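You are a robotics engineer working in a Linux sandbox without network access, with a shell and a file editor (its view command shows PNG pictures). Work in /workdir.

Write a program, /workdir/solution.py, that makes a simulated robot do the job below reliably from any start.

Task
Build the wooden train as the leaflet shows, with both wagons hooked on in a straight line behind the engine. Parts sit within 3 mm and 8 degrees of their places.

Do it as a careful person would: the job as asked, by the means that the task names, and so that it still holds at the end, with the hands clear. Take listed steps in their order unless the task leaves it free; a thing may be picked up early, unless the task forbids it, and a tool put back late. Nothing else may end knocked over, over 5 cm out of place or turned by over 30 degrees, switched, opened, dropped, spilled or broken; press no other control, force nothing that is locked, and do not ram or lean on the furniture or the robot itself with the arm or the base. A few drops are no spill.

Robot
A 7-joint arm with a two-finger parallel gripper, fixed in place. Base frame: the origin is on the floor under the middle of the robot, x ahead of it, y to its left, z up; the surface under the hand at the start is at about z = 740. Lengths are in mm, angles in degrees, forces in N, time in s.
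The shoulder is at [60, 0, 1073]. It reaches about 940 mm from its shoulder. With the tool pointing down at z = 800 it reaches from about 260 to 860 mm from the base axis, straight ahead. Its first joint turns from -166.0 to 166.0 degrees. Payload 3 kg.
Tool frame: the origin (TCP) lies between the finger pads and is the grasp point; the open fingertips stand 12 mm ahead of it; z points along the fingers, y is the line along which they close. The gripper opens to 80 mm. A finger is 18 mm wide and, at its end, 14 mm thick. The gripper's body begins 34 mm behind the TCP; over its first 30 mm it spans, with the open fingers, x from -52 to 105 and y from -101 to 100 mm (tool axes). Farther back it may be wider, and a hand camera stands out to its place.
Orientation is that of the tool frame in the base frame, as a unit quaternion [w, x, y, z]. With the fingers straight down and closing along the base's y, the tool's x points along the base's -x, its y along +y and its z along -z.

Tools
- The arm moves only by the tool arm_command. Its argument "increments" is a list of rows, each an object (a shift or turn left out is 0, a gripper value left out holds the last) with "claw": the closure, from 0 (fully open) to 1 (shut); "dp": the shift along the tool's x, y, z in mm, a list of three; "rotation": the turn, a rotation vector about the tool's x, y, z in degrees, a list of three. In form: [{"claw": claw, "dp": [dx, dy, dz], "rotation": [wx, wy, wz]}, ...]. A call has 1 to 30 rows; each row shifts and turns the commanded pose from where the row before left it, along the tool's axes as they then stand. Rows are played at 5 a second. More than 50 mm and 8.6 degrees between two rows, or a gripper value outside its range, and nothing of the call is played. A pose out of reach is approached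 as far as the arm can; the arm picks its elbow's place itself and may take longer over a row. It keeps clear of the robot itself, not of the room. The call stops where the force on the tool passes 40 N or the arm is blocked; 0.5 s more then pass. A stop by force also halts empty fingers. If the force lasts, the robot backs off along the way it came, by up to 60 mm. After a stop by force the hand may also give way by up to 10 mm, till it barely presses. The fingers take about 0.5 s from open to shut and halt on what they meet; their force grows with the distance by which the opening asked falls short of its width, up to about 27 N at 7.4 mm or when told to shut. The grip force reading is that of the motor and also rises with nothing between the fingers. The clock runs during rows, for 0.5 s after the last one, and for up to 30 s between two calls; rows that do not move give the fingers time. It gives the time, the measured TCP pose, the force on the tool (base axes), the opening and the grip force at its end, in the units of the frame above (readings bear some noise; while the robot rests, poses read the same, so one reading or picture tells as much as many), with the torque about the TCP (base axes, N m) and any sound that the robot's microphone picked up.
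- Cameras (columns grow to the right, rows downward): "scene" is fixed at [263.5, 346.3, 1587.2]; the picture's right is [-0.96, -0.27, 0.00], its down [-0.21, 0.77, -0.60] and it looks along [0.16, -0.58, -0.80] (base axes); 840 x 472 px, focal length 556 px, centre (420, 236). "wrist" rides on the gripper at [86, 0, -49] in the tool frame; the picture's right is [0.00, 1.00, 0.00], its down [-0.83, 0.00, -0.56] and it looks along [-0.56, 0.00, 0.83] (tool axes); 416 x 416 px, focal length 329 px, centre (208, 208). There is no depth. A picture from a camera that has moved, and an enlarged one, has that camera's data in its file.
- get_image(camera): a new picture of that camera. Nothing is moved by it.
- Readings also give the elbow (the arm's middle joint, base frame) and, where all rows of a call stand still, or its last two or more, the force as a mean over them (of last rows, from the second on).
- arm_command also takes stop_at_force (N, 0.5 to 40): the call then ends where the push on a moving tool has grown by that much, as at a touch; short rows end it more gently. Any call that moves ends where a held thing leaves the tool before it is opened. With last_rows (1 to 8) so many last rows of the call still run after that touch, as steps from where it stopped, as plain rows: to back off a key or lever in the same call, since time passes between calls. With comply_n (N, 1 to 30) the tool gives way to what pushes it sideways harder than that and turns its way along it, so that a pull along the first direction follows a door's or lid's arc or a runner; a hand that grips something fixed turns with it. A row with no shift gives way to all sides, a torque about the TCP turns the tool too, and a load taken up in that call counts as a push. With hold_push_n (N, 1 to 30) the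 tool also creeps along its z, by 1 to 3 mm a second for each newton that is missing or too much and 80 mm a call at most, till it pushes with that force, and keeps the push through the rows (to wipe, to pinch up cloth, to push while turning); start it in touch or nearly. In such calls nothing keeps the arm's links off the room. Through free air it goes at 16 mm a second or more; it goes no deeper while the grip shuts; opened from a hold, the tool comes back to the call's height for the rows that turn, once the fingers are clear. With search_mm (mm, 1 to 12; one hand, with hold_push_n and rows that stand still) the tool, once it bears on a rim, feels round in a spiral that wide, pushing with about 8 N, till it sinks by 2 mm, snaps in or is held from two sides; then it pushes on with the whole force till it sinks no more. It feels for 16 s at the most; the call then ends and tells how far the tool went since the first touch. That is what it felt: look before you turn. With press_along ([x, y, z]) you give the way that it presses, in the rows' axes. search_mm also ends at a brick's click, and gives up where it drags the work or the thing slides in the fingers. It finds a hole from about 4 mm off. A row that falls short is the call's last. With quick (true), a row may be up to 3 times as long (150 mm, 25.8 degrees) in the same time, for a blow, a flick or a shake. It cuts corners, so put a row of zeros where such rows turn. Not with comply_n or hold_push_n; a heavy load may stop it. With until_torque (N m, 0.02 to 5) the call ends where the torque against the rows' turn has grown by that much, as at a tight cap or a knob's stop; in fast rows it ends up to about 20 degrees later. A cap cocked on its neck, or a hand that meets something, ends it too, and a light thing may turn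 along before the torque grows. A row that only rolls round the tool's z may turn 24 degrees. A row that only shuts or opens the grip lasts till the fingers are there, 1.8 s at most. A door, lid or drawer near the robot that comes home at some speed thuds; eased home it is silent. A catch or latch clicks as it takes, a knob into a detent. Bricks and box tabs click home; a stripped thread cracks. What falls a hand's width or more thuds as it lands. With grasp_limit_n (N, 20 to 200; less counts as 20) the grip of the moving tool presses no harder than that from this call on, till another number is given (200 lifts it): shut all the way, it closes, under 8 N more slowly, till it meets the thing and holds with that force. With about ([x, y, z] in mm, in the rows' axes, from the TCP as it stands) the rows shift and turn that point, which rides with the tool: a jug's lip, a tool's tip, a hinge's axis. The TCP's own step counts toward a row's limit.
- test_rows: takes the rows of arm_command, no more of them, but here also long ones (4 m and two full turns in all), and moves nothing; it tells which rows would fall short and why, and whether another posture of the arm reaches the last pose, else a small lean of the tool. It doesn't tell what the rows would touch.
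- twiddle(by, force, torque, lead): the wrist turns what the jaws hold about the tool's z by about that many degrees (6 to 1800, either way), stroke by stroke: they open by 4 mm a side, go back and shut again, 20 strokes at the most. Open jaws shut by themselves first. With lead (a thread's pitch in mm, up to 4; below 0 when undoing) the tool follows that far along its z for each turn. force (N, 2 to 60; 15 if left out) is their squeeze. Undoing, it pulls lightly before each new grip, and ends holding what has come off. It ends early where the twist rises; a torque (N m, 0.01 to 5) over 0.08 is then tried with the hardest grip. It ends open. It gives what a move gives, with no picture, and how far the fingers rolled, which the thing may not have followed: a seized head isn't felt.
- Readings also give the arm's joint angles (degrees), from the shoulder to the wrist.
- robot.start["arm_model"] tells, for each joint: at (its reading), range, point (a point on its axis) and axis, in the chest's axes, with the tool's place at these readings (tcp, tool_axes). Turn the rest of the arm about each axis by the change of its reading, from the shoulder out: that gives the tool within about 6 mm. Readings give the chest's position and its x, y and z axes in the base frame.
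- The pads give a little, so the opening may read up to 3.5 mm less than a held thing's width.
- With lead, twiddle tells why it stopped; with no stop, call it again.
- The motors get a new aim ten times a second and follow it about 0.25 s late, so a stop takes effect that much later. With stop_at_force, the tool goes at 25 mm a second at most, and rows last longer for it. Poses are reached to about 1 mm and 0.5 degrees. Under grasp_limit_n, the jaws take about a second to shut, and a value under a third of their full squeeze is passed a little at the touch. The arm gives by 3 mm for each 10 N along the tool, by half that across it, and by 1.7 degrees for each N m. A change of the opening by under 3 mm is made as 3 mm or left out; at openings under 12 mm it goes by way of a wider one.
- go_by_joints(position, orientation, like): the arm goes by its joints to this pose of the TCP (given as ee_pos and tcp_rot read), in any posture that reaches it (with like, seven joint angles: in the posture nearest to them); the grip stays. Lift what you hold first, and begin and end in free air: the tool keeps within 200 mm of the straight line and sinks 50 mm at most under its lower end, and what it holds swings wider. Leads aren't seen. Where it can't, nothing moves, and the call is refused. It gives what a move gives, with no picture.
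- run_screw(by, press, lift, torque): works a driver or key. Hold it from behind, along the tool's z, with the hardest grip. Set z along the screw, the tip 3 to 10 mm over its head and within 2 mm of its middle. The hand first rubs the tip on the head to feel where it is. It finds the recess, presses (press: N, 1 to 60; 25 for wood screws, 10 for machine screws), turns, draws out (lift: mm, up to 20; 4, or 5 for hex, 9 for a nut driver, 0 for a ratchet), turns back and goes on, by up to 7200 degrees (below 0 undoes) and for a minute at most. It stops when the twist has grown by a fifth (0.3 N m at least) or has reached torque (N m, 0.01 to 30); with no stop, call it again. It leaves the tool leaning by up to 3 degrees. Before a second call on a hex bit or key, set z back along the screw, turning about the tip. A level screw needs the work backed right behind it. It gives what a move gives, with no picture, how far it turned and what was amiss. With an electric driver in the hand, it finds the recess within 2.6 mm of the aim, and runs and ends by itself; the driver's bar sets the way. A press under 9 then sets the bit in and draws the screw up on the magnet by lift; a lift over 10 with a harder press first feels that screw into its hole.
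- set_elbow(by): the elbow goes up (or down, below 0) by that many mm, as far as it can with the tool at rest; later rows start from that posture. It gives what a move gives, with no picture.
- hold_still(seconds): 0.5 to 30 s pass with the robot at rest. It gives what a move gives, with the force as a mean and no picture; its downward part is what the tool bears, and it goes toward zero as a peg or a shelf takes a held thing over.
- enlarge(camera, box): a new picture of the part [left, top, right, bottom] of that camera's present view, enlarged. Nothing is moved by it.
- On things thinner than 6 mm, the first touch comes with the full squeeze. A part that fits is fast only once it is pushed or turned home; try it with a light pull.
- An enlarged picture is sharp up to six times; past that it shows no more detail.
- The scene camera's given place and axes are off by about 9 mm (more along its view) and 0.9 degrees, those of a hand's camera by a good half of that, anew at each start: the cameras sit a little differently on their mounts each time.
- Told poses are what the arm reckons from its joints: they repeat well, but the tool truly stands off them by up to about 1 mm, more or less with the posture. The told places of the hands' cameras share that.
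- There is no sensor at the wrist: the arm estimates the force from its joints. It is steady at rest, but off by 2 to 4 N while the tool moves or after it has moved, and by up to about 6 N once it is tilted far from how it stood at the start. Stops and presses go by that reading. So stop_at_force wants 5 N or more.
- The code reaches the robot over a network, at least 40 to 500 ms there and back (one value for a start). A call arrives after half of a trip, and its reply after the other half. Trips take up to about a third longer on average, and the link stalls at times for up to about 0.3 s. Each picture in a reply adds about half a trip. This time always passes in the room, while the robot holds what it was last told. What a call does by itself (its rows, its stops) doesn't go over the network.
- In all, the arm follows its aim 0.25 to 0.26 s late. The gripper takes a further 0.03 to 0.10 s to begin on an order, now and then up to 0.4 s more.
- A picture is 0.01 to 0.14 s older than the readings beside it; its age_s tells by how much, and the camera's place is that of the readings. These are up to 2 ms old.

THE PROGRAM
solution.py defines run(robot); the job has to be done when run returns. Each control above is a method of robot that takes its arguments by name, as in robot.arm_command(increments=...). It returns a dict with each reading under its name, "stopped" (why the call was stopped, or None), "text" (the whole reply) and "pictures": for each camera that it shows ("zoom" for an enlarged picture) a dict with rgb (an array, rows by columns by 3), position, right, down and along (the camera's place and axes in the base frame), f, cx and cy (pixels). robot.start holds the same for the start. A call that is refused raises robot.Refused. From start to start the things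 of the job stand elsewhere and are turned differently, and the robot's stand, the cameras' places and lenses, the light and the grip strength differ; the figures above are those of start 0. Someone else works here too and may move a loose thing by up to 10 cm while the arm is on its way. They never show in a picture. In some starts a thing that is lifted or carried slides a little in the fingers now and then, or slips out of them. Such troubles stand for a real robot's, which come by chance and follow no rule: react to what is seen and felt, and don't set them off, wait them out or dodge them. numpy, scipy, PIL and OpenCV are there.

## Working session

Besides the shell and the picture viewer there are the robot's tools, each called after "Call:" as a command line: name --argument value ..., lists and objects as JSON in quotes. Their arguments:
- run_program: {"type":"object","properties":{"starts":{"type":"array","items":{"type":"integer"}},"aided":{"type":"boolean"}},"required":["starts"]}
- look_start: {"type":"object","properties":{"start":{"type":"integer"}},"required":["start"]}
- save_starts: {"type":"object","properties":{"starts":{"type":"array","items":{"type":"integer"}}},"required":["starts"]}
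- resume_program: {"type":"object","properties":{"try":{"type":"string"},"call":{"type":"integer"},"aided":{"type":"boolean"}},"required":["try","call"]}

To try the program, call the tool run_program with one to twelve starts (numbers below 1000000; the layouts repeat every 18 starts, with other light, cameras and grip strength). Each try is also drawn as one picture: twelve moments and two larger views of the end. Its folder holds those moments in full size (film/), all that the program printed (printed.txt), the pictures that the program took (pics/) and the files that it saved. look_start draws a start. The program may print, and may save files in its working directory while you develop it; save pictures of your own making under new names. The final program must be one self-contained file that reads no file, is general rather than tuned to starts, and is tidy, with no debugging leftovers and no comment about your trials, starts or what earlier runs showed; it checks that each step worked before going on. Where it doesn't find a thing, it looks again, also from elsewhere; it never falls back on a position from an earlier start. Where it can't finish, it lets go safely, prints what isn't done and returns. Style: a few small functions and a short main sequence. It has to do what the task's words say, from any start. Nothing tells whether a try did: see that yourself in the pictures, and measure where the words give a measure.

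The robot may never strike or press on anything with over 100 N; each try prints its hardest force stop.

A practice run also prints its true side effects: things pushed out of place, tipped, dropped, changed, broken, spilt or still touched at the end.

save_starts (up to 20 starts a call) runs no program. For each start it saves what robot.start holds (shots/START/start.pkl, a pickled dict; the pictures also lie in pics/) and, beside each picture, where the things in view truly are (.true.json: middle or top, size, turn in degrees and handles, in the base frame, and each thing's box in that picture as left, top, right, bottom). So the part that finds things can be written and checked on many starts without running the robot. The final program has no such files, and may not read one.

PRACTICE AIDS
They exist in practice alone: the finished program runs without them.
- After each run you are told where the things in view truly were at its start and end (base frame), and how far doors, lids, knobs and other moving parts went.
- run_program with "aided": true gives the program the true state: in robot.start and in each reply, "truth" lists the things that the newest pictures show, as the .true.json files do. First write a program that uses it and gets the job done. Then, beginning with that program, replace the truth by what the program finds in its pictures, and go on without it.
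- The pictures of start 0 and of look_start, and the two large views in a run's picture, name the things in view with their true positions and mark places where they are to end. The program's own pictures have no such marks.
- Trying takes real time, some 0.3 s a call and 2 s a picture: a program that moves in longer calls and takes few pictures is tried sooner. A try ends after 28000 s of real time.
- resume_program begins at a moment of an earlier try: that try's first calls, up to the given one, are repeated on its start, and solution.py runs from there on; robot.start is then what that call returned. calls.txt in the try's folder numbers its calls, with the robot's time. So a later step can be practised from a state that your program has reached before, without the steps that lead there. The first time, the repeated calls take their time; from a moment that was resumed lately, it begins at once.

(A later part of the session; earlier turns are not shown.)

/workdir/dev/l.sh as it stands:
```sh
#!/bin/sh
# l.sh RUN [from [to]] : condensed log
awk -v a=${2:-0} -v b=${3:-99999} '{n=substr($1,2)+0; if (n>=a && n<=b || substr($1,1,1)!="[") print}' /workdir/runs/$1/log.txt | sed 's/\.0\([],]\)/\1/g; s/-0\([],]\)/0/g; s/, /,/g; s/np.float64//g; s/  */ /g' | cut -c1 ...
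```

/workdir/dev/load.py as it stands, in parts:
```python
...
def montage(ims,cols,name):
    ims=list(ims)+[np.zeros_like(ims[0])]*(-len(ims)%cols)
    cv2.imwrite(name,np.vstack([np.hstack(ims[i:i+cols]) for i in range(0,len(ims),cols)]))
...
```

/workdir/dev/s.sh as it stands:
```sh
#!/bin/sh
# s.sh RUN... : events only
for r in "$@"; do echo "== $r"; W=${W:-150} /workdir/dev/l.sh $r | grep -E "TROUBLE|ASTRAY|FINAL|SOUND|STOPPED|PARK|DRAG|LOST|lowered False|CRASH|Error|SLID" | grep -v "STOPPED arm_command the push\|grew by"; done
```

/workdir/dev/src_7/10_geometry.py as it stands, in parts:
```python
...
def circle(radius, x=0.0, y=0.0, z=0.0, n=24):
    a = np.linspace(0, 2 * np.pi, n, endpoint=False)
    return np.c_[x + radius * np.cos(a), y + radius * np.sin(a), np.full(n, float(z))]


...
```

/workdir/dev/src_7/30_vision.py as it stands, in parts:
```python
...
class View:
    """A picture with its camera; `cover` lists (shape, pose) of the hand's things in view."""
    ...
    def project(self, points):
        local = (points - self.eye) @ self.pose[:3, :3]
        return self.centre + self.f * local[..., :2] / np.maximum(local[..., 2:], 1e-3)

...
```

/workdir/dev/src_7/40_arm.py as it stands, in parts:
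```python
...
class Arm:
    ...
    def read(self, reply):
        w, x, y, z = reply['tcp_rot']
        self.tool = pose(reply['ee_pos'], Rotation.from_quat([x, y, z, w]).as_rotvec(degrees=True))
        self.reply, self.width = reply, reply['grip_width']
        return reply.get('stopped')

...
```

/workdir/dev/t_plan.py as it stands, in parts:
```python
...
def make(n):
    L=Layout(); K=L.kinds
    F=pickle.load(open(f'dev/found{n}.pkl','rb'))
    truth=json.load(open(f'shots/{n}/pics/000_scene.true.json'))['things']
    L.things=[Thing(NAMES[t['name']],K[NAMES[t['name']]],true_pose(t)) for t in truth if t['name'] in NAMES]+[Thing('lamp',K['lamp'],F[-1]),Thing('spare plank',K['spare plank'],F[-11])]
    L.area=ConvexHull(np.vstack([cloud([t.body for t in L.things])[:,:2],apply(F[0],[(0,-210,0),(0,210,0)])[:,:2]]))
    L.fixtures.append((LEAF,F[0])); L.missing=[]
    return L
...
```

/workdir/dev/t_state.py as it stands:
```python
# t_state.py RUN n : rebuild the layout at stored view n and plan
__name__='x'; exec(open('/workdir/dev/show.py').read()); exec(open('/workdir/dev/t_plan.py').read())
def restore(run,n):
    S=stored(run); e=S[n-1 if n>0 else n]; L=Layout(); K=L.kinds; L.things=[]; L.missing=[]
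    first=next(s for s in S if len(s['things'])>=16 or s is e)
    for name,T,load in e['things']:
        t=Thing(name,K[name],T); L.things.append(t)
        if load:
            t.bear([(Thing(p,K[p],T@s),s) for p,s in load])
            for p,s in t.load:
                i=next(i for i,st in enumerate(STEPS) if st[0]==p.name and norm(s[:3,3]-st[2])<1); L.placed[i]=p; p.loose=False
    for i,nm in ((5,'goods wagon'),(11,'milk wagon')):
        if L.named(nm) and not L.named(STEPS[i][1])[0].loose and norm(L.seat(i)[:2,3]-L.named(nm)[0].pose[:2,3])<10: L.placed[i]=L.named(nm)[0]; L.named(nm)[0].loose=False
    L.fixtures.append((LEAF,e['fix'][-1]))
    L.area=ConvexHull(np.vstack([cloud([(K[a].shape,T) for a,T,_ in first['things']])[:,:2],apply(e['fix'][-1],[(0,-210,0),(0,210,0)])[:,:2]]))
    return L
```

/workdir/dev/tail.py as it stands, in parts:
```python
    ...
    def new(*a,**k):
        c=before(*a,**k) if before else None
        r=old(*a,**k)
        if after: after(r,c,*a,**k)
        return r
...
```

Call:
run_program --starts '[94,95,96,97,98,99]'

```text
start 94: the program ran to its end; ended at 1201 s after 564 calls; force stops 0; side effects: none; picture: runs/085_start94/film.png
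truly, at the start (base frame, mm): toy engine middle [546.0, -157.0, 787.0], turned -89.0 degrees; red boiler block middle [407.0, -57.0, 760.0], turned 87.0 degrees; black chimney middle [692.0, -136.0, 762.0], turned -150.0 degrees; yellow steam dome middle [411.0, -144.0, 757.0], turned 105.0 degrees; yellow cab block middle [624.0, -167.0, 762.0], turned -30.0 degrees; black cab roof middle [499.0, -2.0, 748.0], turned -90.0 degrees; goods wagon middle [583.0, -577.0, 788.0], turned -90.0 degrees; orange long block middle [478.0, -248.0, 751.0], turned 83.0 degrees; white round block middle [748.0, -556.0, 751.0], turned -36.0 degrees; teal long block middle [629.0, -349.0, 751.0], turned 4.0 degrees; yellow round block middle [649.0, -260.0, 751.0], turned -146.0 degrees; green plank middle [336.0, 99.0, 746.0], turned 77.0 degrees; milk wagon middle [482.0, -575.0, 767.0], turned -72.0 degrees; toy milk churn middle [422.0, -284.0, 763.0], turned -169.0 degrees; toy milk churn middle [448.0, -439.0, 763.0], turned -94.0 degrees; toy milk churn middle [508.0, -325.0, 763.0], turned -49.0 degrees
truly, at the end (base frame, mm): toy engine middle [547.0, -163.0, 787.0], turned -88.0 degrees; red boiler block middle [547.0, -130.0, 790.0], turned 93.0 degrees; black chimney middle [546.0, -113.0, 818.0], turned -132.0 degrees; yellow steam dome middle [547.0, -147.0, 813.0], turned 61.0 degrees; yellow cab block middle [548.0, -186.0, 792.0], turned -89.0 degrees; black cab roof middle [547.0, -185.0, 821.0], turned -88.0 degrees; goods wagon middle [551.0, -302.0, 788.0], turned -89.0 degrees; orange long block middle [551.0, -284.0, 781.0], turned -89.0 degrees; white round block middle [552.0, -339.0, 781.0], turned 88.0 degrees; teal long block middle [551.0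, -321.0, 803.0], turned -89.0 degrees; yellow round block middle [551.0, -266.0, 803.0], turned -175.0 degrees; green plank middle [552.0, -303.0, 820.0], turned 91.0 degrees; milk wagon middle [555.0, -457.0, 767.0], turned -89.0 degrees; toy milk churn middle [555.0, -494.0, 793.0], turned 167.0 degrees; toy milk churn middle [554.0, -422.0, 793.0], turned -90.0 degrees; toy milk churn middle [555.0, -458.0, 793.0], turned -41.0 degrees
The dome leans by 8.5 degrees.
The dome leans by 5.0 degrees.
The chimney leans by 8.2 degrees.
The dome leans by 5.7 degrees.
The chimney leans by 3.2 degrees.
The train is built.
done 16 real 1298 cpu 166 ['d!', 'dok', 'c!', 'dok', 'cok']
[]

start 95: the program ran to its end; ended at 951 s after 557 calls; force stops 0; side effects: none; picture: runs/085_start95/film.png
truly, at the start (base frame, mm): toy engine middle [506.0, -8.0, 787.0], turned -84.0 degrees; red boiler block middle [363.0, 131.0, 760.0], turned 16.0 degrees; black chimney middle [384.0, 255.0, 762.0], turned -74.0 degrees; yellow steam dome middle [642.0, -18.0, 757.0], turned 1.0 degrees; yellow cab block middle [324.0, -83.0, 762.0], turned 178.0 degrees; black cab roof middle [499.0, 319.0, 748.0], turned 103.0 degrees; goods wagon middle [624.0, -454.0, 788.0], turned -89.0 degrees; orange long block middle [628.0, -214.0, 751.0], turned 166.0 degrees; white round block middle [560.0, -123.0, 751.0], turned -90.0 degrees; teal long block middle [340.0, -160.0, 751.0], turned -13.0 degrees; yellow round block middle [619.0, 43.0, 751.0], turned -123.0 degrees; green plank middle [355.0, 14.0, 746.0], turned -155.0 degrees; milk wagon middle [334.0, -455.0, 767.0], turned -64.0 degrees; toy milk churn middle [369.0, -310.0, 763.0], turned -27.0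 degrees; toy milk churn middle [247.0, -86.0, 763.0], turned 173.0 degrees; toy milk churn middle [522.0, -258.0, 763.0], turned -103.0 degrees
truly, at the end (base frame, mm): toy engine middle [506.0, -7.0, 787.0], turned -84.0 degrees; red boiler block middle [502.0, 26.0, 790.0], turned -83.0 degrees; black chimney middle [500.0, 42.0, 818.0], turned -111.0 degrees; yellow steam dome middle [504.0, 9.0, 813.0], turned 68.0 degrees; yellow cab block middle [508.0, -30.0, 792.0], turned 96.0 degrees; black cab roof middle [509.0, -30.0, 821.0], turned 95.0 degrees; goods wagon middle [522.0, -145.0, 788.0], turned -84.0 degrees; orange long block middle [521.0, -127.0, 781.0], turned -84.0 degrees; yellow round block middle [519.0, -108.0, 803.0], turned -161.0 degrees; green plank middle [522.0, -145.0, 820.0], turned 96.0 degrees; toy engine front wheel middle [500.0, 44.0, 757.0], turned to -2.1 degrees (shut 0.0, open 360.0); toy engine rear wheel middle [509.0, -30.0, 757.0], turned to -1.9 degrees (shut 0.0, open 360.0); peg holder middle [540.0, 175.0, 748.0], turned -90.0 degrees; goods wagon front wheel middle [518.0, -108.0, 757.0], turned to -1.5 degrees (shut 0.0, open 360.0); goods wagon rear wheel middle [526.0, -182.0, 757.0], turned to 6.1 degrees (shut 0.0, open 360.0); leaflet middle [798.0, -128.0, 873.0], turned -95.0 degrees
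truly, parts that move: toy engine front wheel turns from 0 (shut) to 360 (open) degrees: -2.1 at the start, -2.1 to -2.1 on the way, -2.1 at the end; toy engine rear wheel turns from 0 (shut) to 360 (open) degrees: -1.9 at the start, -1.9 to -1.9 on the way, -1.9 at the end; goods wagon front wheel turns from 0 (shut) to 360 (open) degrees: -1.5 at the start, -1.5 to -1.5 on the way, -1.5 at the end; goods wagon rear wheel turns from 0 (shut) to 360 (open) degrees: 6.1 at the start, 6.1 to 6.1 on the way, 6.1 at the end
The dome leans by 7.8 degrees.
The dome leans by 4.4 degrees.
The chimney leans by 7.9 degrees.
The dome leans by 4.3 degrees.
The chimney leans by 2.1 degrees.
The train is built.
done 16 real 1081 cpu 124 ['d!', 'dok', 'c!', 'dok', 'cok']
[]

start 96: the program ran to its end; ended at 1757 s after 906 calls; force stops 0; side effects: none; picture: runs/085_start96/film.png
truly, at the start (base frame, mm): toy engine middle [274.0, 596.0, 787.0], turned -24.0 degrees; red boiler block middle [298.0, 826.0, 760.0], turned 71.0 degrees; black chimney middle [380.0, 462.0, 762.0], turned -3.0 degrees; yellow steam dome middle [477.0, 635.0, 757.0], turned 44.0 degrees; yellow cab block middle [98.0, 753.0, 762.0], turned -2.0 degrees; black cab roof middle [111.0, 608.0, 748.0], turned 55.0 degrees; goods wagon middle [641.0, 313.0, 788.0], turned -44.0 degrees; orange long block middle [351.0, 701.0, 751.0], turned 156.0 degrees; white round block middle [480.0, 116.0, 751.0], turned 176.0 degrees; teal long block middle [358.0, 397.0, 751.0], turned 145.0 degrees; yellow round block middle [439.0, 572.0, 751.0], turned -157.0 degrees; green plank middle [172.0, 484.0, 746.0], turned 37.0 degrees; milk wagon middle [580.0, 172.0, 767.0], turned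 -24.0 degrees; toy milk churn middle [486.0, 519.0, 763.0], turned 168.0 degrees; toy milk churn middle [409.0, 278.0, 763.0], turned -80.0 degrees; toy milk churn middle [234.0, 352.0, 763.0], turned 110.0 degrees
truly, at the end (base frame, mm): toy engine middle [276.0, 594.0, 787.0], turned -24.0 degrees; red boiler block middle [246.0, 608.0, 790.0], turned -23.0 degrees; black chimney middle [230.0, 614.0, 818.0], turned 20.0 degrees; yellow steam dome middle [261.0, 601.0, 813.0], turned 155.0 degrees; yellow cab block middle [297.0, 585.0, 792.0], turned -24.0 degrees; black cab roof middle [298.0, 585.0, 821.0], turned -24.0 degrees; milk wagon middle [546.0, 475.0, 767.0], turned -25.0 degrees; toy milk churn middle [580.0, 459.0, 793.0], turned -114.0 degrees; orange tail lamp middle [617.0, 442.0, 776.0], turned -88.0 degrees; toy engine front wheel middle [230.0, 616.0, 757.0], turned to 10.0 degrees (shut 0.0, open 360.0); toy engine rear wheel middle [297.0, 585.0, 757.0], turned to 13.9 degrees (shut 0.0, open 360.0); peg holder middle [212.0, 743.0, 748.0], turned -63.0 degrees; leaflet middle [611.0, 686.0, 873.0], turned -46.0 degrees
truly, parts that move: toy engine front wheel turns from 0 (shut) to 360 (open) degrees: 10 at the start, 10 to 10 on the way, 10 at the end; toy engine rear wheel turns from 0 (shut) to 360 (open) degrees: 13.9 at the start, 13.9 to 13.9 on the way, 13.9 at the end
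Trouble: the arm stopped: stopped in row 6: the held thing left the tool; the commanded pose is now the measured one.
Trouble: the boiler is not where it was.
Trouble: the arm stopped: stopped in row 1: the held thing left the tool; the commanded pose is now the measured one.
Trouble: the boiler is not where it was.
Trouble: the arm stopped: stopped in row 8: the held thing left the tool; the commanded pose is now the measured one.
The dome leans by 8.1 degrees.
The dome leans by 5.4 degrees.
The chimney leans by 8.0 degrees.
The dome leans by 5.5 degrees.
The chimney leans by 3.2 degrees.
The train is built.
done 16 real 1954 cpu 292 ['0:the arm stopped: stopped in row 6: the held thing ', '0:the boiler is not where it was', '0:the arm stopped: stopped in row 1: the held thing ', '0:the boiler is not where it was', '14:the arm stopped: stopped in row 8: the held thing ', 'd!', 'dok', 'c!']
['dok', 'cok']

start 97: the program ran to its end; ended at 1954 s after 1067 calls; force stops 0; side effects: none; picture: runs/085_start97/film.png
truly, at the start (base frame, mm): toy engine middle [502.0, 416.0, 787.0], turned -33.0 degrees; red boiler block middle [272.0, 483.0, 760.0], turned 3.0 degrees; black chimney middle [262.0, 289.0, 762.0], turned 51.0 degrees; yellow steam dome middle [420.0, 682.0, 757.0], turned -56.0 degrees; yellow cab block middle [471.0, 303.0, 762.0], turned 106.0 degrees; black cab roof middle [310.0, 228.0, 748.0], turned -132.0 degrees; goods wagon middle [918.0, 123.0, 788.0], turned -53.0 degrees; orange long block middle [477.0, 186.0, 751.0], turned 105.0 degrees; white round block middle [615.0, 260.0, 751.0], turned 12.0 degrees; teal long block middle [570.0, 208.0, 751.0], turned -29.0 degrees; yellow round block middle [661.0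, -126.0, 751.0], turned 162.0 degrees; green plank middle [156.0, 409.0, 746.0], turned 102.0 degrees; milk wagon middle [766.0, 12.0, 767.0], turned -35.0 degrees; toy milk churn middle [507.0, 67.0, 763.0], turned -70.0 degrees; toy milk churn middle [377.0, 290.0, 763.0], turned 95.0 degrees; toy milk churn middle [557.0, 131.0, 763.0], turned 110.0 degrees
truly, at the end (base frame, mm): toy engine middle [499.0, 417.0, 787.0], turned -36.0 degrees; red boiler block middle [472.0, 436.0, 790.0], turned -36.0 degrees; black chimney middle [459.0, 445.0, 818.0], turned 45.0 degrees; yellow steam dome middle [486.0, 426.0, 813.0], turned -60.0 degrees; yellow cab block middle [518.0, 403.0, 792.0], turned 144.0 degrees; black cab roof middle [518.0, 403.0, 821.0], turned -36.0 degrees; goods wagon middle [612.0, 335.0, 788.0], turned -36.0 degrees; toy engine front wheel middle [458.0, 447.0, 757.0], turned to -9.6 degrees (shut 0.0, open 360.0); toy engine rear wheel middle [517.0, 403.0, 757.0], turned to -7.5 degrees (shut 0.0, open 360.0); peg holder middle [364.0, 541.0, 748.0], turned -45.0 degrees; leaflet middle [677.0, 566.0, 873.0], turned -55.0 degrees; pen middle [411.0, 857.0, 815.0], turned 74.0 degrees; pen middle [436.0, 864.0, 815.0], turned 136.0 degrees; pencil middle [386.0, 876.0, 829.0], turned 16.0 degrees
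truly, parts that move: toy engine front wheel turns from 0 (shut) to 360 (open) degrees: -9.6 at the start, -9.6 to -9.6 on the way, -9.6 at the end; toy engine rear wheel turns from 0 (shut) to 360 (open) degrees: -7.5 at the start, -7.5 to -7.5 on the way, -7.5 at the end
Trouble: the arm stopped: stopped in row 5: the held thing left the tool; the commanded pose is now the measured one.
Trouble: the arm stopped: stopped in row 5: the held thing left the tool; the commanded pose is now the measured one.
Trouble: the milk wagon is not hooked on in line.
Trouble: the white ring is not in its seat.
Trouble: the churn is not where it was.
Trouble: the arm stopped: stopped in row 5: the held thing left the tool; the commanded pose is now the measured one.
Trouble: the milk wagon is not where it was.
Trouble: the lamp is not in its seat.
Trouble: the milk wagon is not where it was.
Trouble: the arm stopped: stopped in row 5: the held thing left the tool; the commanded pose is now the measured one.
Trouble: the churn is not where it was.
The dome leans by 8.4 degrees.
The dome leans by 4.8 degrees.
The chimney leans by 8.1 degrees.
The dome leans by 4.7 degrees.
The chimney leans by 2.4 degrees.
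The train is built.
done 16 real 2080 cpu 260 ['6:the arm stopped: stopped in row 5: the held thing ', '10:the arm stopped: stopped in row 5: the held thing ', 'white ring perched', '10:the churn is not where it was', '12:the arm stopped: stopped in row 5: the held thing ', '12:the milk wagon is not where it was', 'lamp gone', '11:the milk wagon is not where it was']
['11:the arm stopped: stopped in row 5: the held thing ', '14:the churn is not where it was', 'd!', 'dok', 'c!', 'dok', 'cok']

start 98: the program ran to its end; ended at 2043 s after 940 calls; force stops 5, the hardest at 54 N; side effects: table d pot of pens pencil5 was pushed out of place; table d pot of pens pen6 was pushed out of place; picture: runs/085_start98/film.png
truly, at the start (base frame, mm): toy engine middle [510.0, -129.0, 787.0], turned -92.0 degrees; red boiler block middle [398.0, 8.0, 760.0], turned -143.0 degrees; black chimney middle [598.0, 173.0, 762.0], turned -175.0 degrees; yellow steam dome middle [477.0, 67.0, 757.0], turned 82.0 degrees; yellow cab block middle [639.0, -98.0, 762.0], turned 92.0 degrees; black cab roof middle [638.0, 47.0, 748.0], turned 84.0 degrees; goods wagon middle [516.0, -529.0, 788.0], turned -129.0 degrees; orange long block middle [564.0, -265.0, 751.0], turned -141.0 degrees; white round block middle [610.0, -175.0, 751.0], turned 113.0 degrees; teal long block middle [291.0, -218.0, 751.0], turned 32.0 degrees; yellow round block middle [513.0, -357.0, 751.0], turned 35.0 degrees; green plank middle [368.0, -107.0, 746.0], turned 135.0 degrees; milk wagon middle [356.0, -454.0, 767.0], turned -73.0 degrees; toy milk churn middle [394.0, -236.0, 763.0], turned -85.0 degrees; toy milk churn middle [268.0, -507.0, 763.0], turned 61.0 degrees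; toy milk churn middle [643.0, -354.0, 763.0], turned 2.0 degrees
truly, at the end (base frame, mm): toy engine middle [510.0, -127.0, 787.0], turned -91.0 degrees; red boiler block middle [511.0, -94.0, 790.0], turned 90.0 degrees; black chimney middle [510.0, -76.0, 818.0], turned 32.0 degrees; yellow steam dome middle [510.0, -111.0, 813.0], turned -144.0 degrees; yellow cab block middle [510.0, -150.0, 792.0], turned 88.0 degrees; black cab roof middle [510.0, -150.0, 821.0], turned 87.0 degrees; goods wagon middle [507.0, -268.0, 788.0], turned -91.0 degrees; toy engine front wheel middle [511.0, -76.0, 757.0], turned to -3.6 degrees (shut 0.0, open 360.0); toy engine rear wheel middle [510.0, -150.0, 757.0], turned to 7.6 degrees (shut 0.0, open 360.0); peg holder middle [540.0, 75.0, 748.0], turned -90.0 degrees; leaflet middle [831.0, -332.0, 873.0], turned -96.0 degrees
truly, parts that move: toy engine front wheel turns from 0 (shut) to 360 (open) degrees: -3.6 at the start, -3.6 to -3.6 on the way, -3.6 at the end; toy engine rear wheel turns from 0 (shut) to 360 (open) degrees: 7.6 at the start, 7.6 to 7.6 on the way, 7.6 at the end
Trouble: the chimney is not in its seat.
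Trouble: the arm stopped: stopped in row 11: the held thing left the tool; the commanded pose is now the measured one.
Trouble: the chimney is not in its seat.
Trouble: the arm stopped: stopped in row 4: the force on the tool passed its limit at 40 N (the readings are from after the stop); the commanded pose is now the measured one.
Trouble: the arm stopped: stopped in row 5: the force on the tool passed its limit at 50 N (the readings are from after the stop); the commanded pose is now the measured one.
Trouble: the arm stopped: stopped in row 5: the force on the tool passed its limit at 51 N (the readings are from after the stop); the commanded pose is now the measured one.
Trouble: the fingers met something on their way down to the chimney.
Trouble: the arm stopped: stopped in row 3: the force on the tool passed its limit at 40 N (the readings are from after the stop); the commanded pose is now the measured one.
Trouble: the arm stopped: stopped in row 5: the force on the tool passed its limit at 54 N (the readings are from after the stop); the commanded pose is now the measured one.
Trouble: the fingers met something on their way down to the chimney.
Trouble: the chimney is not where it was.
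Trouble: the white ring is not where it was.
Trouble: the arm stopped: stopped in row 8: the held thing left the tool; the commanded pose is now the measured one.
The dome leans by 8.6 degrees.
The dome leans by 5.5 degrees.
The chimney leans by 7.9 degrees.
The dome leans by 5.5 degrees.
The chimney leans by 2.9 degrees.
The train is built.
done 16 real 2437 cpu 493 ['chimney gone', '3:the arm stopped: stopped in row 11: the held thing', 'chimney gone', '3:the arm stopped: stopped in row 4: the force on th', '3:the arm stopped: stopped in row 5: the force on th', '3:the arm stopped: stopped in row 5: the force on th', '3:the fingers met something on their way down to the', '3:the arm stopped: stopped in row 3: the force on th']
['3:the arm stopped: stopped in row 5: the force on th', '3:the fingers met something on their way down to the', '3:the chimney is not where it was', '7:the white ring is not where it was', '10:the arm stopped: stopped in row 8: the held thing ', 'd!', 'dok', 'c!', 'dok', 'cok']

start 99: the program ran to its end; ended at 1118 s after 597 calls; force stops 0; side effects: none; picture: runs/085_start99/film.png
truly, at the start (base frame, mm): toy engine middle [665.0, -37.0, 787.0], turned -112.0 degrees; red boiler block middle [449.0, 18.0, 760.0], turned -151.0 degrees; black chimney middle [830.0, -59.0, 762.0], turned -171.0 degrees; yellow steam dome middle [610.0, 115.0, 757.0], turned -82.0 degrees; yellow cab block middle [790.0, -115.0, 762.0], turned -77.0 degrees; black cab roof middle [519.0, -88.0, 748.0], turned -85.0 degrees; goods wagon middle [685.0, -471.0, 788.0], turned -92.0 degrees; orange long block middle [478.0, -389.0, 751.0], turned -2.0 degrees; white round block middle [675.0, -193.0, 751.0], turned 177.0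 degrees; teal long block middle [784.0, 23.0, 751.0], turned 150.0 degrees; yellow round block middle [515.0, -487.0, 751.0], turned 140.0 degrees; green plank middle [508.0, 123.0, 746.0], turned 19.0 degrees; milk wagon middle [601.0, -513.0, 767.0], turned -96.0 degrees; toy milk churn middle [774.0, -172.0, 763.0], turned -71.0 degrees; toy milk churn middle [442.0, -180.0, 763.0], turned -147.0 degrees; toy milk churn middle [425.0, -481.0, 763.0], turned 5.0 degrees
truly, at the end (base frame, mm): toy engine middle [682.0, -43.0, 787.0], turned -92.0 degrees; red boiler block middle [682.0, -10.0, 790.0], turned -92.0 degrees; black chimney middle [682.0, 7.0, 818.0], turned -164.0 degrees; yellow steam dome middle [681.0, -27.0, 813.0], turned -85.0 degrees; yellow cab block middle [682.0, -66.0, 792.0], turned -90.0 degrees; black cab roof middle [681.0, -66.0, 821.0], turned -91.0 degrees; goods wagon middle [678.0, -183.0, 788.0], turned -90.0 degrees; orange long block middle [678.0, -166.0, 781.0], turned 89.0 degrees; white round block middle [677.0, -221.0, 781.0], turned 172.0 degrees; teal long block middle [678.0, -203.0, 803.0], turned 90.0 degrees; green plank middle [678.0, -185.0, 820.0], turned -90.0 degrees; milk wagon middle [676.0, -339.0, 767.0], turned -90.0 degrees; toy milk churn middle [676.0, -302.0, 793.0], turned -110.0 degrees; toy milk churn middle [676.0, -339.0, 793.0], turned -148.0 degrees; toy milk churn middle [676.0, -377.0, 793.0], turned 21.0 degrees; orange tail lamp middle [676.0, -417.0, 776.0], turned -132.0 degrees
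Trouble: the engine is not where it was.
Trouble: the dome is not in its seat.
The dome leans by 8.5 degrees.
The dome leans by 5.6 degrees.
The chimney leans by 8.1 degrees.
The dome leans by 5.5 degrees.
The chimney leans by 3.6 degrees.
The train is built.
done 16 real 1258 cpu 165 ['5:the engine is not where it was', 'dome perched', 'd!', 'dok', 'c!', 'dok', 'cok']
[]
```

```bash
cd /workdir && W=175 dev/s.sh 085_start98 | grep -v SLID | cut -c1-175
```

```text
== 085_start98
[55 t113] MOVE 1 cab PARK cost 34 grip [0,0,36] 36 p13 a0 from [-10,587,776,13,-12,-3] to [-1,354,776,90,0 -12]
[139 t259] ASTRAY chimney False
[178 t330] LOST dome
[195 t382] MOVE 3 chimney PARK cost 77 grip [-4,0,41] 24 p13 a0 from [10,418,756,166,-20,5] to [1,597,781,60,-32,-54]
[225 t434] STOPPED arm_command stopped in row 11: the held thing left the tool; the commanded pose is now the measured one [1.4,1.8,0.4] 0.0
[225 t434] SOUND heard: thud
[225 t438] TROUBLE the arm stopped: stopped in row 11: the held thing left the tool; the commanded pose is now the measured one v90 [0.72] [0.93]
[226 t439] LOST chimney
[241 t475] ASTRAY chimney False
[255 t515] MOVE 3 chimney PARK cost 662 grip [-7,3,25] 48 p13 a0 from [-6,666,757,57,-23,-35] to [10,601,757,-62,-20,37]
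[260 t556] STOPPED arm_command stopped in row 4: the force on the tool passed its limit at 40 N (the readings are from after the stop); the commanded pose is now the measured 
[260 t557] TROUBLE the arm stopped: stopped in row 4: the force on the tool passed its limit at 40 N (the readings are from after the stop); the commanded pose is now the meas
[269 t573] MOVE 3 chimney PARK cost 672 grip [-7,3,25] 48 p13 a0 from [-6,666,757,56,-23,-35] to [10,601,757,-62,-20,37]
[273 t610] STOPPED arm_command stopped in row 5: the force on the tool passed its limit at 50 N (the readings are from after the stop); the commanded pose is now the measured 
[273 t612] TROUBLE the arm stopped: stopped in row 5: the force on the tool passed its limit at 50 N (the readings are from after the stop); the commanded pose is now the meas
[282 t628] MOVE 3 chimney PARK cost 683 grip [-7,3,25] 48 p13 a0 from [-6,666,757,56,-23,-35] to [10,601,757,-62,-20,37]
[286 t665] STOPPED arm_command stopped in row 5: the force on the tool passed its limit at 51 N (the readings are from after the stop); the commanded pose is now the measured 
[286 t667] TROUBLE the arm stopped: stopped in row 5: the force on the tool passed its limit at 51 N (the readings are from after the stop); the commanded pose is now the meas
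[295 t683] MOVE 3 chimney PARK cost 692 grip [-7,0,24] 47 p13 a0 from [-6,668,757,71,-14,-40] to [10,602,757,-47,-29,30]
[301 t725] TROUBLE the fingers met something on their way down to the chimney v116 [0.83] [0.94]
[310 t743] MOVE 3 chimney PARK cost 692 grip [-7,3,25] 48 p13 a0 from [-6,666,757,57,-23,-35] to [10,601,757,-62,-20,37]
[314 t780] STOPPED arm_command stopped in row 3: the force on the tool passed its limit at 40 N (the readings are from after the stop); the commanded pose is now the measured 
[314 t782] TROUBLE the arm stopped: stopped in row 3: the force on the tool passed its limit at 40 N (the readings are from after the stop); the commanded pose is now the meas
[323 t798] MOVE 3 chimney PARK cost 695 grip [-7,2,27] 47 p13 a0 from [-6,665,757,41,-32,-28] to [10,603,757,-77,-10,41]
[327 t834] STOPPED arm_command stopped in row 5: the force on the tool passed its limit at 54 N (the readings are from after the stop); the commanded pose is now the measured 
[327 t836] TROUBLE the arm stopped: stopped in row 5: the force on the tool passed its limit at 54 N (the readings are from after the stop); the commanded pose is now the meas
[336 t852] MOVE 3 chimney PARK cost 701 grip [-7,0,24] 47 p13 a0 from [-6,668,757,71,-13,-40] to [10,602,757,-47,-29,30]
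[342 t895] TROUBLE the fingers met something on their way down to the chimney v129 [0.8] [0.92]
[351 t913] MOVE 3 chimney PARK cost 703 grip [-7,3,25] 48 p13 a0 from [-6,666,757,57,-23,-35] to [10,601,757,-62,-20,37]
[370 t978] LOST chimney
[370 t978] TROUBLE the chimney is not where it was v139 [0.27] [0.27]
[384 t1013] MOVE 3 chimney PARK cost 48 grip [-5,0,42] 24 p13 a0 from [10,617,757,38,-37,-29] to [5,597,782,90,0 36]
[430 t1097] MOVE 4 dome PARK cost 639 grip [-4,0,21] 22 p13 a0 from [0 428,755,-80,1,-6] to [6,586,755,92,0 6]
[450 t1151] MOVE 4 dome PARK cost 95 grip [-6,0,31] 22 p13 a0 from [5,585,757,93,-1,24] to [6,599,771,60,-32,-54]
[496 t1231] MOVE 5 orange block PARK cost 67 grip [0,0,16] 72 p13 a0 from [-28,570,756,158,11,-5] to [-3,565,756,90,0 -12]
[514 t1264] MOVE 5 yellow ring PARK cost 6 grip [0,0,16] 34 p13 a0 from [-38,577,756,7,0,0] to [2,370,756,0,0,0]
[583 t1396] LOST white ring
[583 t1396] TROUBLE the white ring is not where it was v219 [0] [0]
[667 t1554] STOPPED arm_command stopped in row 8: the held thing left the tool; the commanded pose is now the measured one [0.3,1.7,-0.3] 0.0
[667 t1554] SOUND heard: thud
[667 t1557] TROUBLE the arm stopped: stopped in row 8: the held thing left the tool; the commanded pose is now the measured one v250 [0.98] [0.77]
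[668 t1558] LOST plank
[828 t1879] FINAL [[0.9,0.3,0.3,-0.2,0.2,0.4],[1.1,-2.2,0.3,0.2,-0.3,-0.6]]
[862 t1934] FINAL [[1,-0.4,0.5,-0.2,0.2,0.1],[1.1,-2.2,0.3,0.2,-0.3,-0.6]]
[929 t2016] FINAL [[1,-1,0.2,-0.7,0.3,-0.1],[1.1,-2.2,0.3,0.2,-0.3,-0.6]]
```

View /workdir/runs/085_start98/film.png

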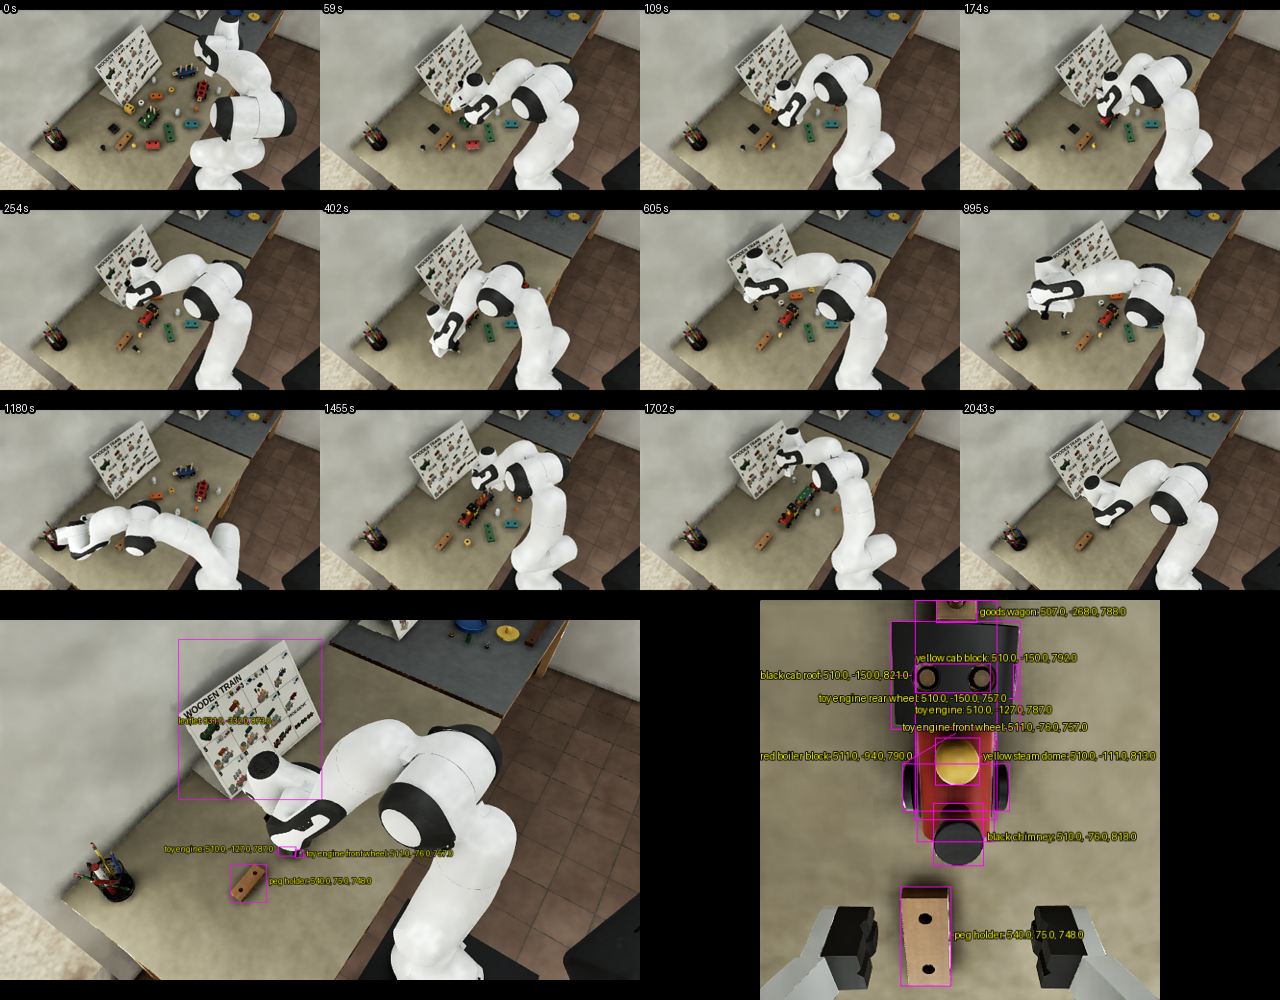

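```bash
cd /workdir && W=200 dev/l.sh 085_start98 126 141 | grep -v " hold v"; W=200 dev/l.sh 085_start98 255 275; W=200 dev/l.sh 085_start98 295 301;  W=200 dev/l.sh 085_start98 450 470 | grep "travel\|close\|desc"; ls runs/085_start98/film; python - <<'EOF'
from PIL import Image
import glob
fs=sorted(glob.glob('/workdir/runs/085_start98/film/*'))
sc=[f for f in fs if 'scene' in f] or fs
ims=[Image.open(sc[i]) for i in (6,7,8,0)]
W=Image.new('RGB',(1680,944))
for i,m in enumerate(ims): W.paste(m,(840*(i%2),472*(i//2)))
W.save('/workdir/dev/a.png')
EOF
```

```text
[126 t235] close [0.5,0.8,65.2,0.1,-0.2,-0.4] err [0.3,0.1,-0.2,-0.3,0.2,0.2]
[127 t235] locate engine v[50,51] [-0.1,-0.1,0.2,0 0.1,0.1] sup/ov [(0.65,0.83),(0.41,0.81)] sh 1.00
[129 t241] nestle chimney err [0.5,-0.5,-1.6,0 0.2,-0.1] F [-1.8,-0.5,3.9] None
[130 t241] lowered True chimney [-1.4,-0.3,-0.1,0.1,8.2,0.1]
[131 t242] jaws 37.0 37.2 0.1
[132 t244] move [9.7,-0.8,-68.3,0 0,0] err [0.5,-0.5,-0.2,0 0.2,-0.1] F [-0.4,-0.2,-2.4] 
[133 t244] locate engine v[53] [-4.3,0.4,0.4,0 -0.2,-0.2] sup/ov [(0.71,0.79),(0.41,0.77)] sh 0.98
[134 t246] travel [-15,433,915,13,0,0] err [0.3,0 -0.3,-0.1,0.1,-0.3] j [0.3,-4.1,-15.5,149.7,-1.8,34.4,-12.4]
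[136 t254] travel [-13,495,915,192,0 0 err [-0.8,0.4,-0.1,0.2,0 0 j [-1.4,5.3,-11.9,138,2.1,36.9,-193.3]
[138 t259] travel [-18,450,915,66,0,0] err [0.6,-0.8,-0.3,0 0.1,-0.1] j [-1.8,-1.3,-16,146.5,-0.8,34.8,-65.8]
[139 t259] locate engine v[54,55,56] [0.5,-0.3,-1,-0.2,0,0.2] sup/ov [(0.71,0.8),(0.45,0.73)] sh 1.00
[139 t259] ASTRAY chimney False
[139 t259] inspected 56 boiler 0.93,cab 0.86,roof 0.86,chimne 0.07
[140 t267] jaws 80 79.8 0.1
[141 t270] travel [-18,409,991,0 -15,0] err [-0.2,-0.5,-0.7,0.1,-0.1,-0.2] j [-3.4,-9.6,-14.1,139.3,-2.5,65,1.9]
[255 t515] find chimney 3 [(0.76,745,-77,747,156,1),(0.6,737,-88,747,135,1),(0.59,541,-144,747,93,1)]
[255 t515] parking chimney 662 [639.4,86,747.3,-38.7,76.8,43.4]
[255 t515] MOVE 3 chimney PARK cost 662 grip [-7,3,25] 48 p13 a0 from [-6,666,757,57,-23,-35] to [10,601,757,-62,-20,37]
[256 t547] jaws 60.60068933435615 60.5 0.1
[258 t556] travel [-6,666,843,57,-23,-35] err [-0.1,0.4,-1.4,0.1,0.2,-0.2] j [3.1,56.1,-0.2,66.5,-29.5,88.8,-38.8]
[259 t556] locate chimney v[103] [-0.1,-0.4,-0.3,0,0,0 sup/ov [(0.7,0.86)] sh 1.00
[260 t556] STOPPED arm_command stopped in row 4: the force on the tool passed its limit at 40 N (the readings are from after the stop); the commanded pose is now the measured one [-3.9,-0.9,3.5] 60.5
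[260 t557] TROUBLE the arm stopped: stopped in row 4: the force on the tool passed its limit at 40 N (the readings are from after the stop); the commanded pose is now the measured one v103 [0.7] [0.86
[261 t558] move [16.6,0 -18.4,0,0,0] err [-2.2,0.2,-1.5,0.6,-0.2,0.2] F [-0.3,-1.3,0.8] 
[262 t560] jaws 80 79.5 0.2
[264 t565] travel [-6,626,991,0 -15,0] err [0.2,0.2,0 -0.1,-0.1,0] j [-4,26.5,-2.1,91.2,1,77.2,-0.5]
[266 t569] travel [-4,661,994,-72,-6,19] err [0,-0.3,-0.6,0,0.1,0 j [-3.1,28.5,-7.2,89.5,22.9,72.1,56.9]
[268 t573] travel [-6,562,972,0 0,0 err [-0.1,0,0,0 -0.2,0 j [-2.1,9.1,-3.7,122.5,0.8,48.3,-0.6]
[269 t573] parking chimney 672 [639.4,86,747.3,-38.7,76.8,43.4]
[269 t573] MOVE 3 chimney PARK cost 672 grip [-7,3,25] 48 p13 a0 from [-6,666,757,56,-23,-35] to [10,601,757,-62,-20,37]
[270 t605] jaws 60.60068933435615 60.5 0.0
[271 t610] travel [-6,666,843,56,-23,-35] err [0 0 0.3,-0.1,0 0.2] j [4,56.2,-1.8,66.4,-28.2,88.5,-39]
[272 t610] locate chimney v[107] [0,-0.1,0 0.2,0,0 sup/ov [(0.78,0.84)] sh 1.00
[273 t610] STOPPED arm_command stopped in row 5: the force on the tool passed its limit at 50 N (the readings are from after the stop); the commanded pose is now the measured one [-1.3,-1,2.9] 60.5
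[273 t612] TROUBLE the arm stopped: stopped in row 5: the force on the tool passed its limit at 50 N (the readings are from after the stop); the commanded pose is now the measured one v107 [0.78] [0.8
[274 t613] move [25.3,0 -28.1,0,0 0 err [-1.9,0.6,-0.2,3.4,-2.6,4.1] F [-1.1,-1.1,2.1] 
[275 t614] jaws 80 79.5 0.1
[295 t683] parking chimney 692 [639.4,86,747.3,-38.7,76.8,43.4]
[295 t683] MOVE 3 chimney PARK cost 692 grip [-7,0,24] 47 p13 a0 from [-6,668,757,71,-14,-40] to [10,602,757,-47,-29,30]
[296 t715] jaws 59.63599997758021 59.6 0.0
[297 t720] travel [-6,668,843,71,-14,-40] err [0,0.7,-0.1,-0.1,0.1,0.2] j [4.2,50.1,-0.5,78.2,-36.7,77.8,-44.9]
[298 t720] locate chimney v[115] [0.4,-0.8,-0.1,-0.5,0,0.1] sup/ov [(0.89,0.9)] sh 0.96
[299 t722] close [-37.5,0 40.8,0.3,0,-0.4] err [0.4,0.3,-0.1,0,0.1,0.1]
[300 t722] locate chimney v[115,116] [0.5,-0.1,-0.1,0 0 0] sup/ov [(0.83,0.94)] sh 0.97
[301 t725] descend 31.2 TOUCH 11.6 fix [-0.4,-0.1,0.4,0,0 0 err [7.4,-0.3,-8.9,0.1,0.1,0.2] F [-1.6,-0.2,1.9]
[301 t725] TROUBLE the fingers met something on their way down to the chimney v116 [0.83] [0.94]
[453 t1160] travel [5,585,841,93,-1,24] err [-0.3,-0.2,-0.5,0 0.1,0.2] j [1.9,28.3,-1.2,115.5,35.3,45.3,-124.4]
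[455 t1162] close [23.1,0.3,49.8,0,0 0] err [-0.2,-0.5,-0.6,-0.1,0.1,0.2]
[457 t1166] descend 29.6 fix [-0.2,0 0.4,0.1,0 0.1] err [-0.5,0,0.3,-0.1,0.1,0.1] F [0.5,-0.4,-1.3]
[462 t1175] travel [6,599,830,60,-32,-54] err [-0.1,-0.5,-0.4,0.1,-0.2,-0.1] j [19.7,56.3,-0.5,74.7,-40,99.7,-33.8]
[464 t1177] close [-35.5,-0.1,18,0.1,0.1,0.1] err [0.1,-0.1,-0.2,0,-0.1,0.2]
[466 t1180] descend 23 TOUCH 4.4 fix [-0.2,0.1,0.1,0 0,0 err [3.8,-0.3,-2.3,0.1,-0.1,0.2] F [-1.8,-3.5,3.3]
00_0s.png
01_59s.png
02_109s.png
03_174s.png
04_254s.png
05_402s.png
06_605s.png
07_995s.png
08_1180s.png
09_1455s.png
10_1702s.png
11_2043s.png
```

View /workdir/dev/a.png

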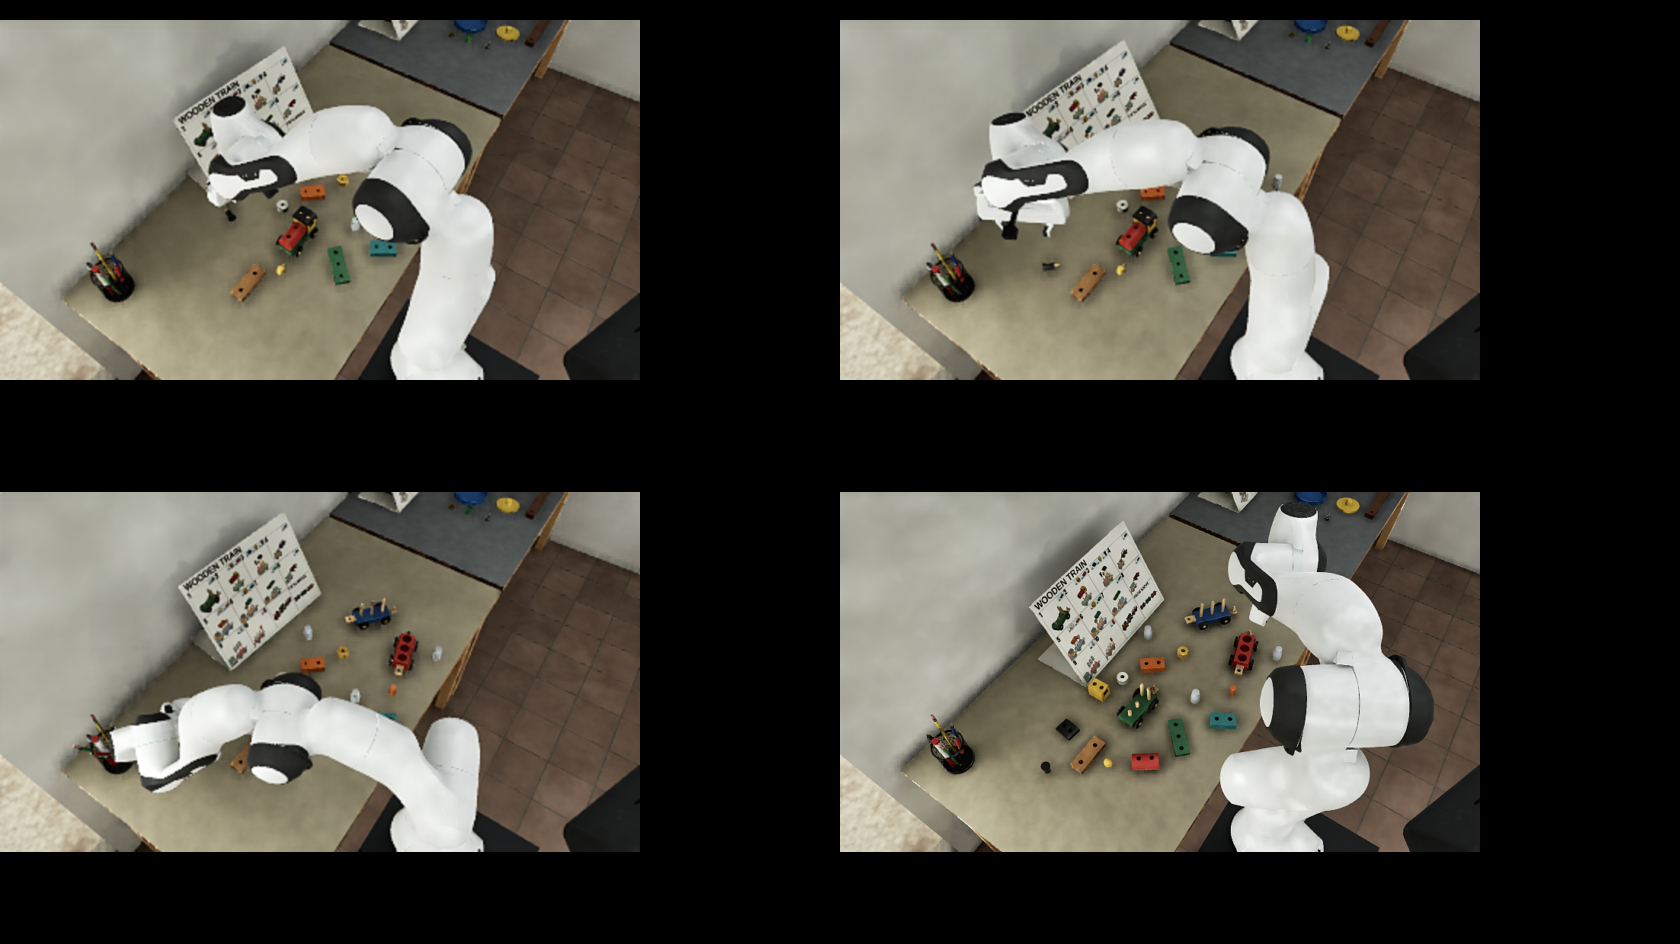

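```bash
cd /workdir && cat > /tmp/t.py <<'EOF'
__name__='x'; exec(open('/workdir/dev/t_state.py').read())
import collections
names=collections.Counter(); ims=[]
for n in range(18):
    L=make(n); st=pickle.load(open(f'shots/{n}/start.pkl','rb')); v=View(st['pictures']['scene'])
    im=v.image[...,::-1].astype('u1').copy(); hull=L.area.points[L.area.vertices]
    for d,c in ((0,(0,255,0)),(150,(0,255,255))):
        pts=np.vstack([p+circle(d+.1)[:,:2] for p in hull]); h=ConvexHull(pts); q=pts[h.vertices]
        cv2.polylines(im,[v.project(np.c_[q,np.full(len(q),740)]).astype(np.int32)],True,c,1)
    ims.append(cv2.resize(im[:,60:660],None,fx=.55,fy=.55,interpolation=cv2.INTER_AREA))
    out=[]
    for f in glob.glob(f'shots/{n}/pics/*.true.json'):
        for t in json.load(open(f))['things']:
            if t['name'] not in NAMES and 'wheel' not in t['name']: names[t['name']]+=1
montage(ims,6,'/workdir/dev/a.png'); print(names)
EOF
timeout 300 python /tmp/t.py
```

```text
Traceback (most recent call last):
  File "/tmp/t.py", line 5, in <module>
    L=make(n); st=pickle.load(open(f'shots/{n}/start.pkl','rb')); v=View(st['pictures']['scene'])
  File "<string>", line 5, in make
FileNotFoundError: [Errno 2] No such file or directory: 'dev/found8.pkl'
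```

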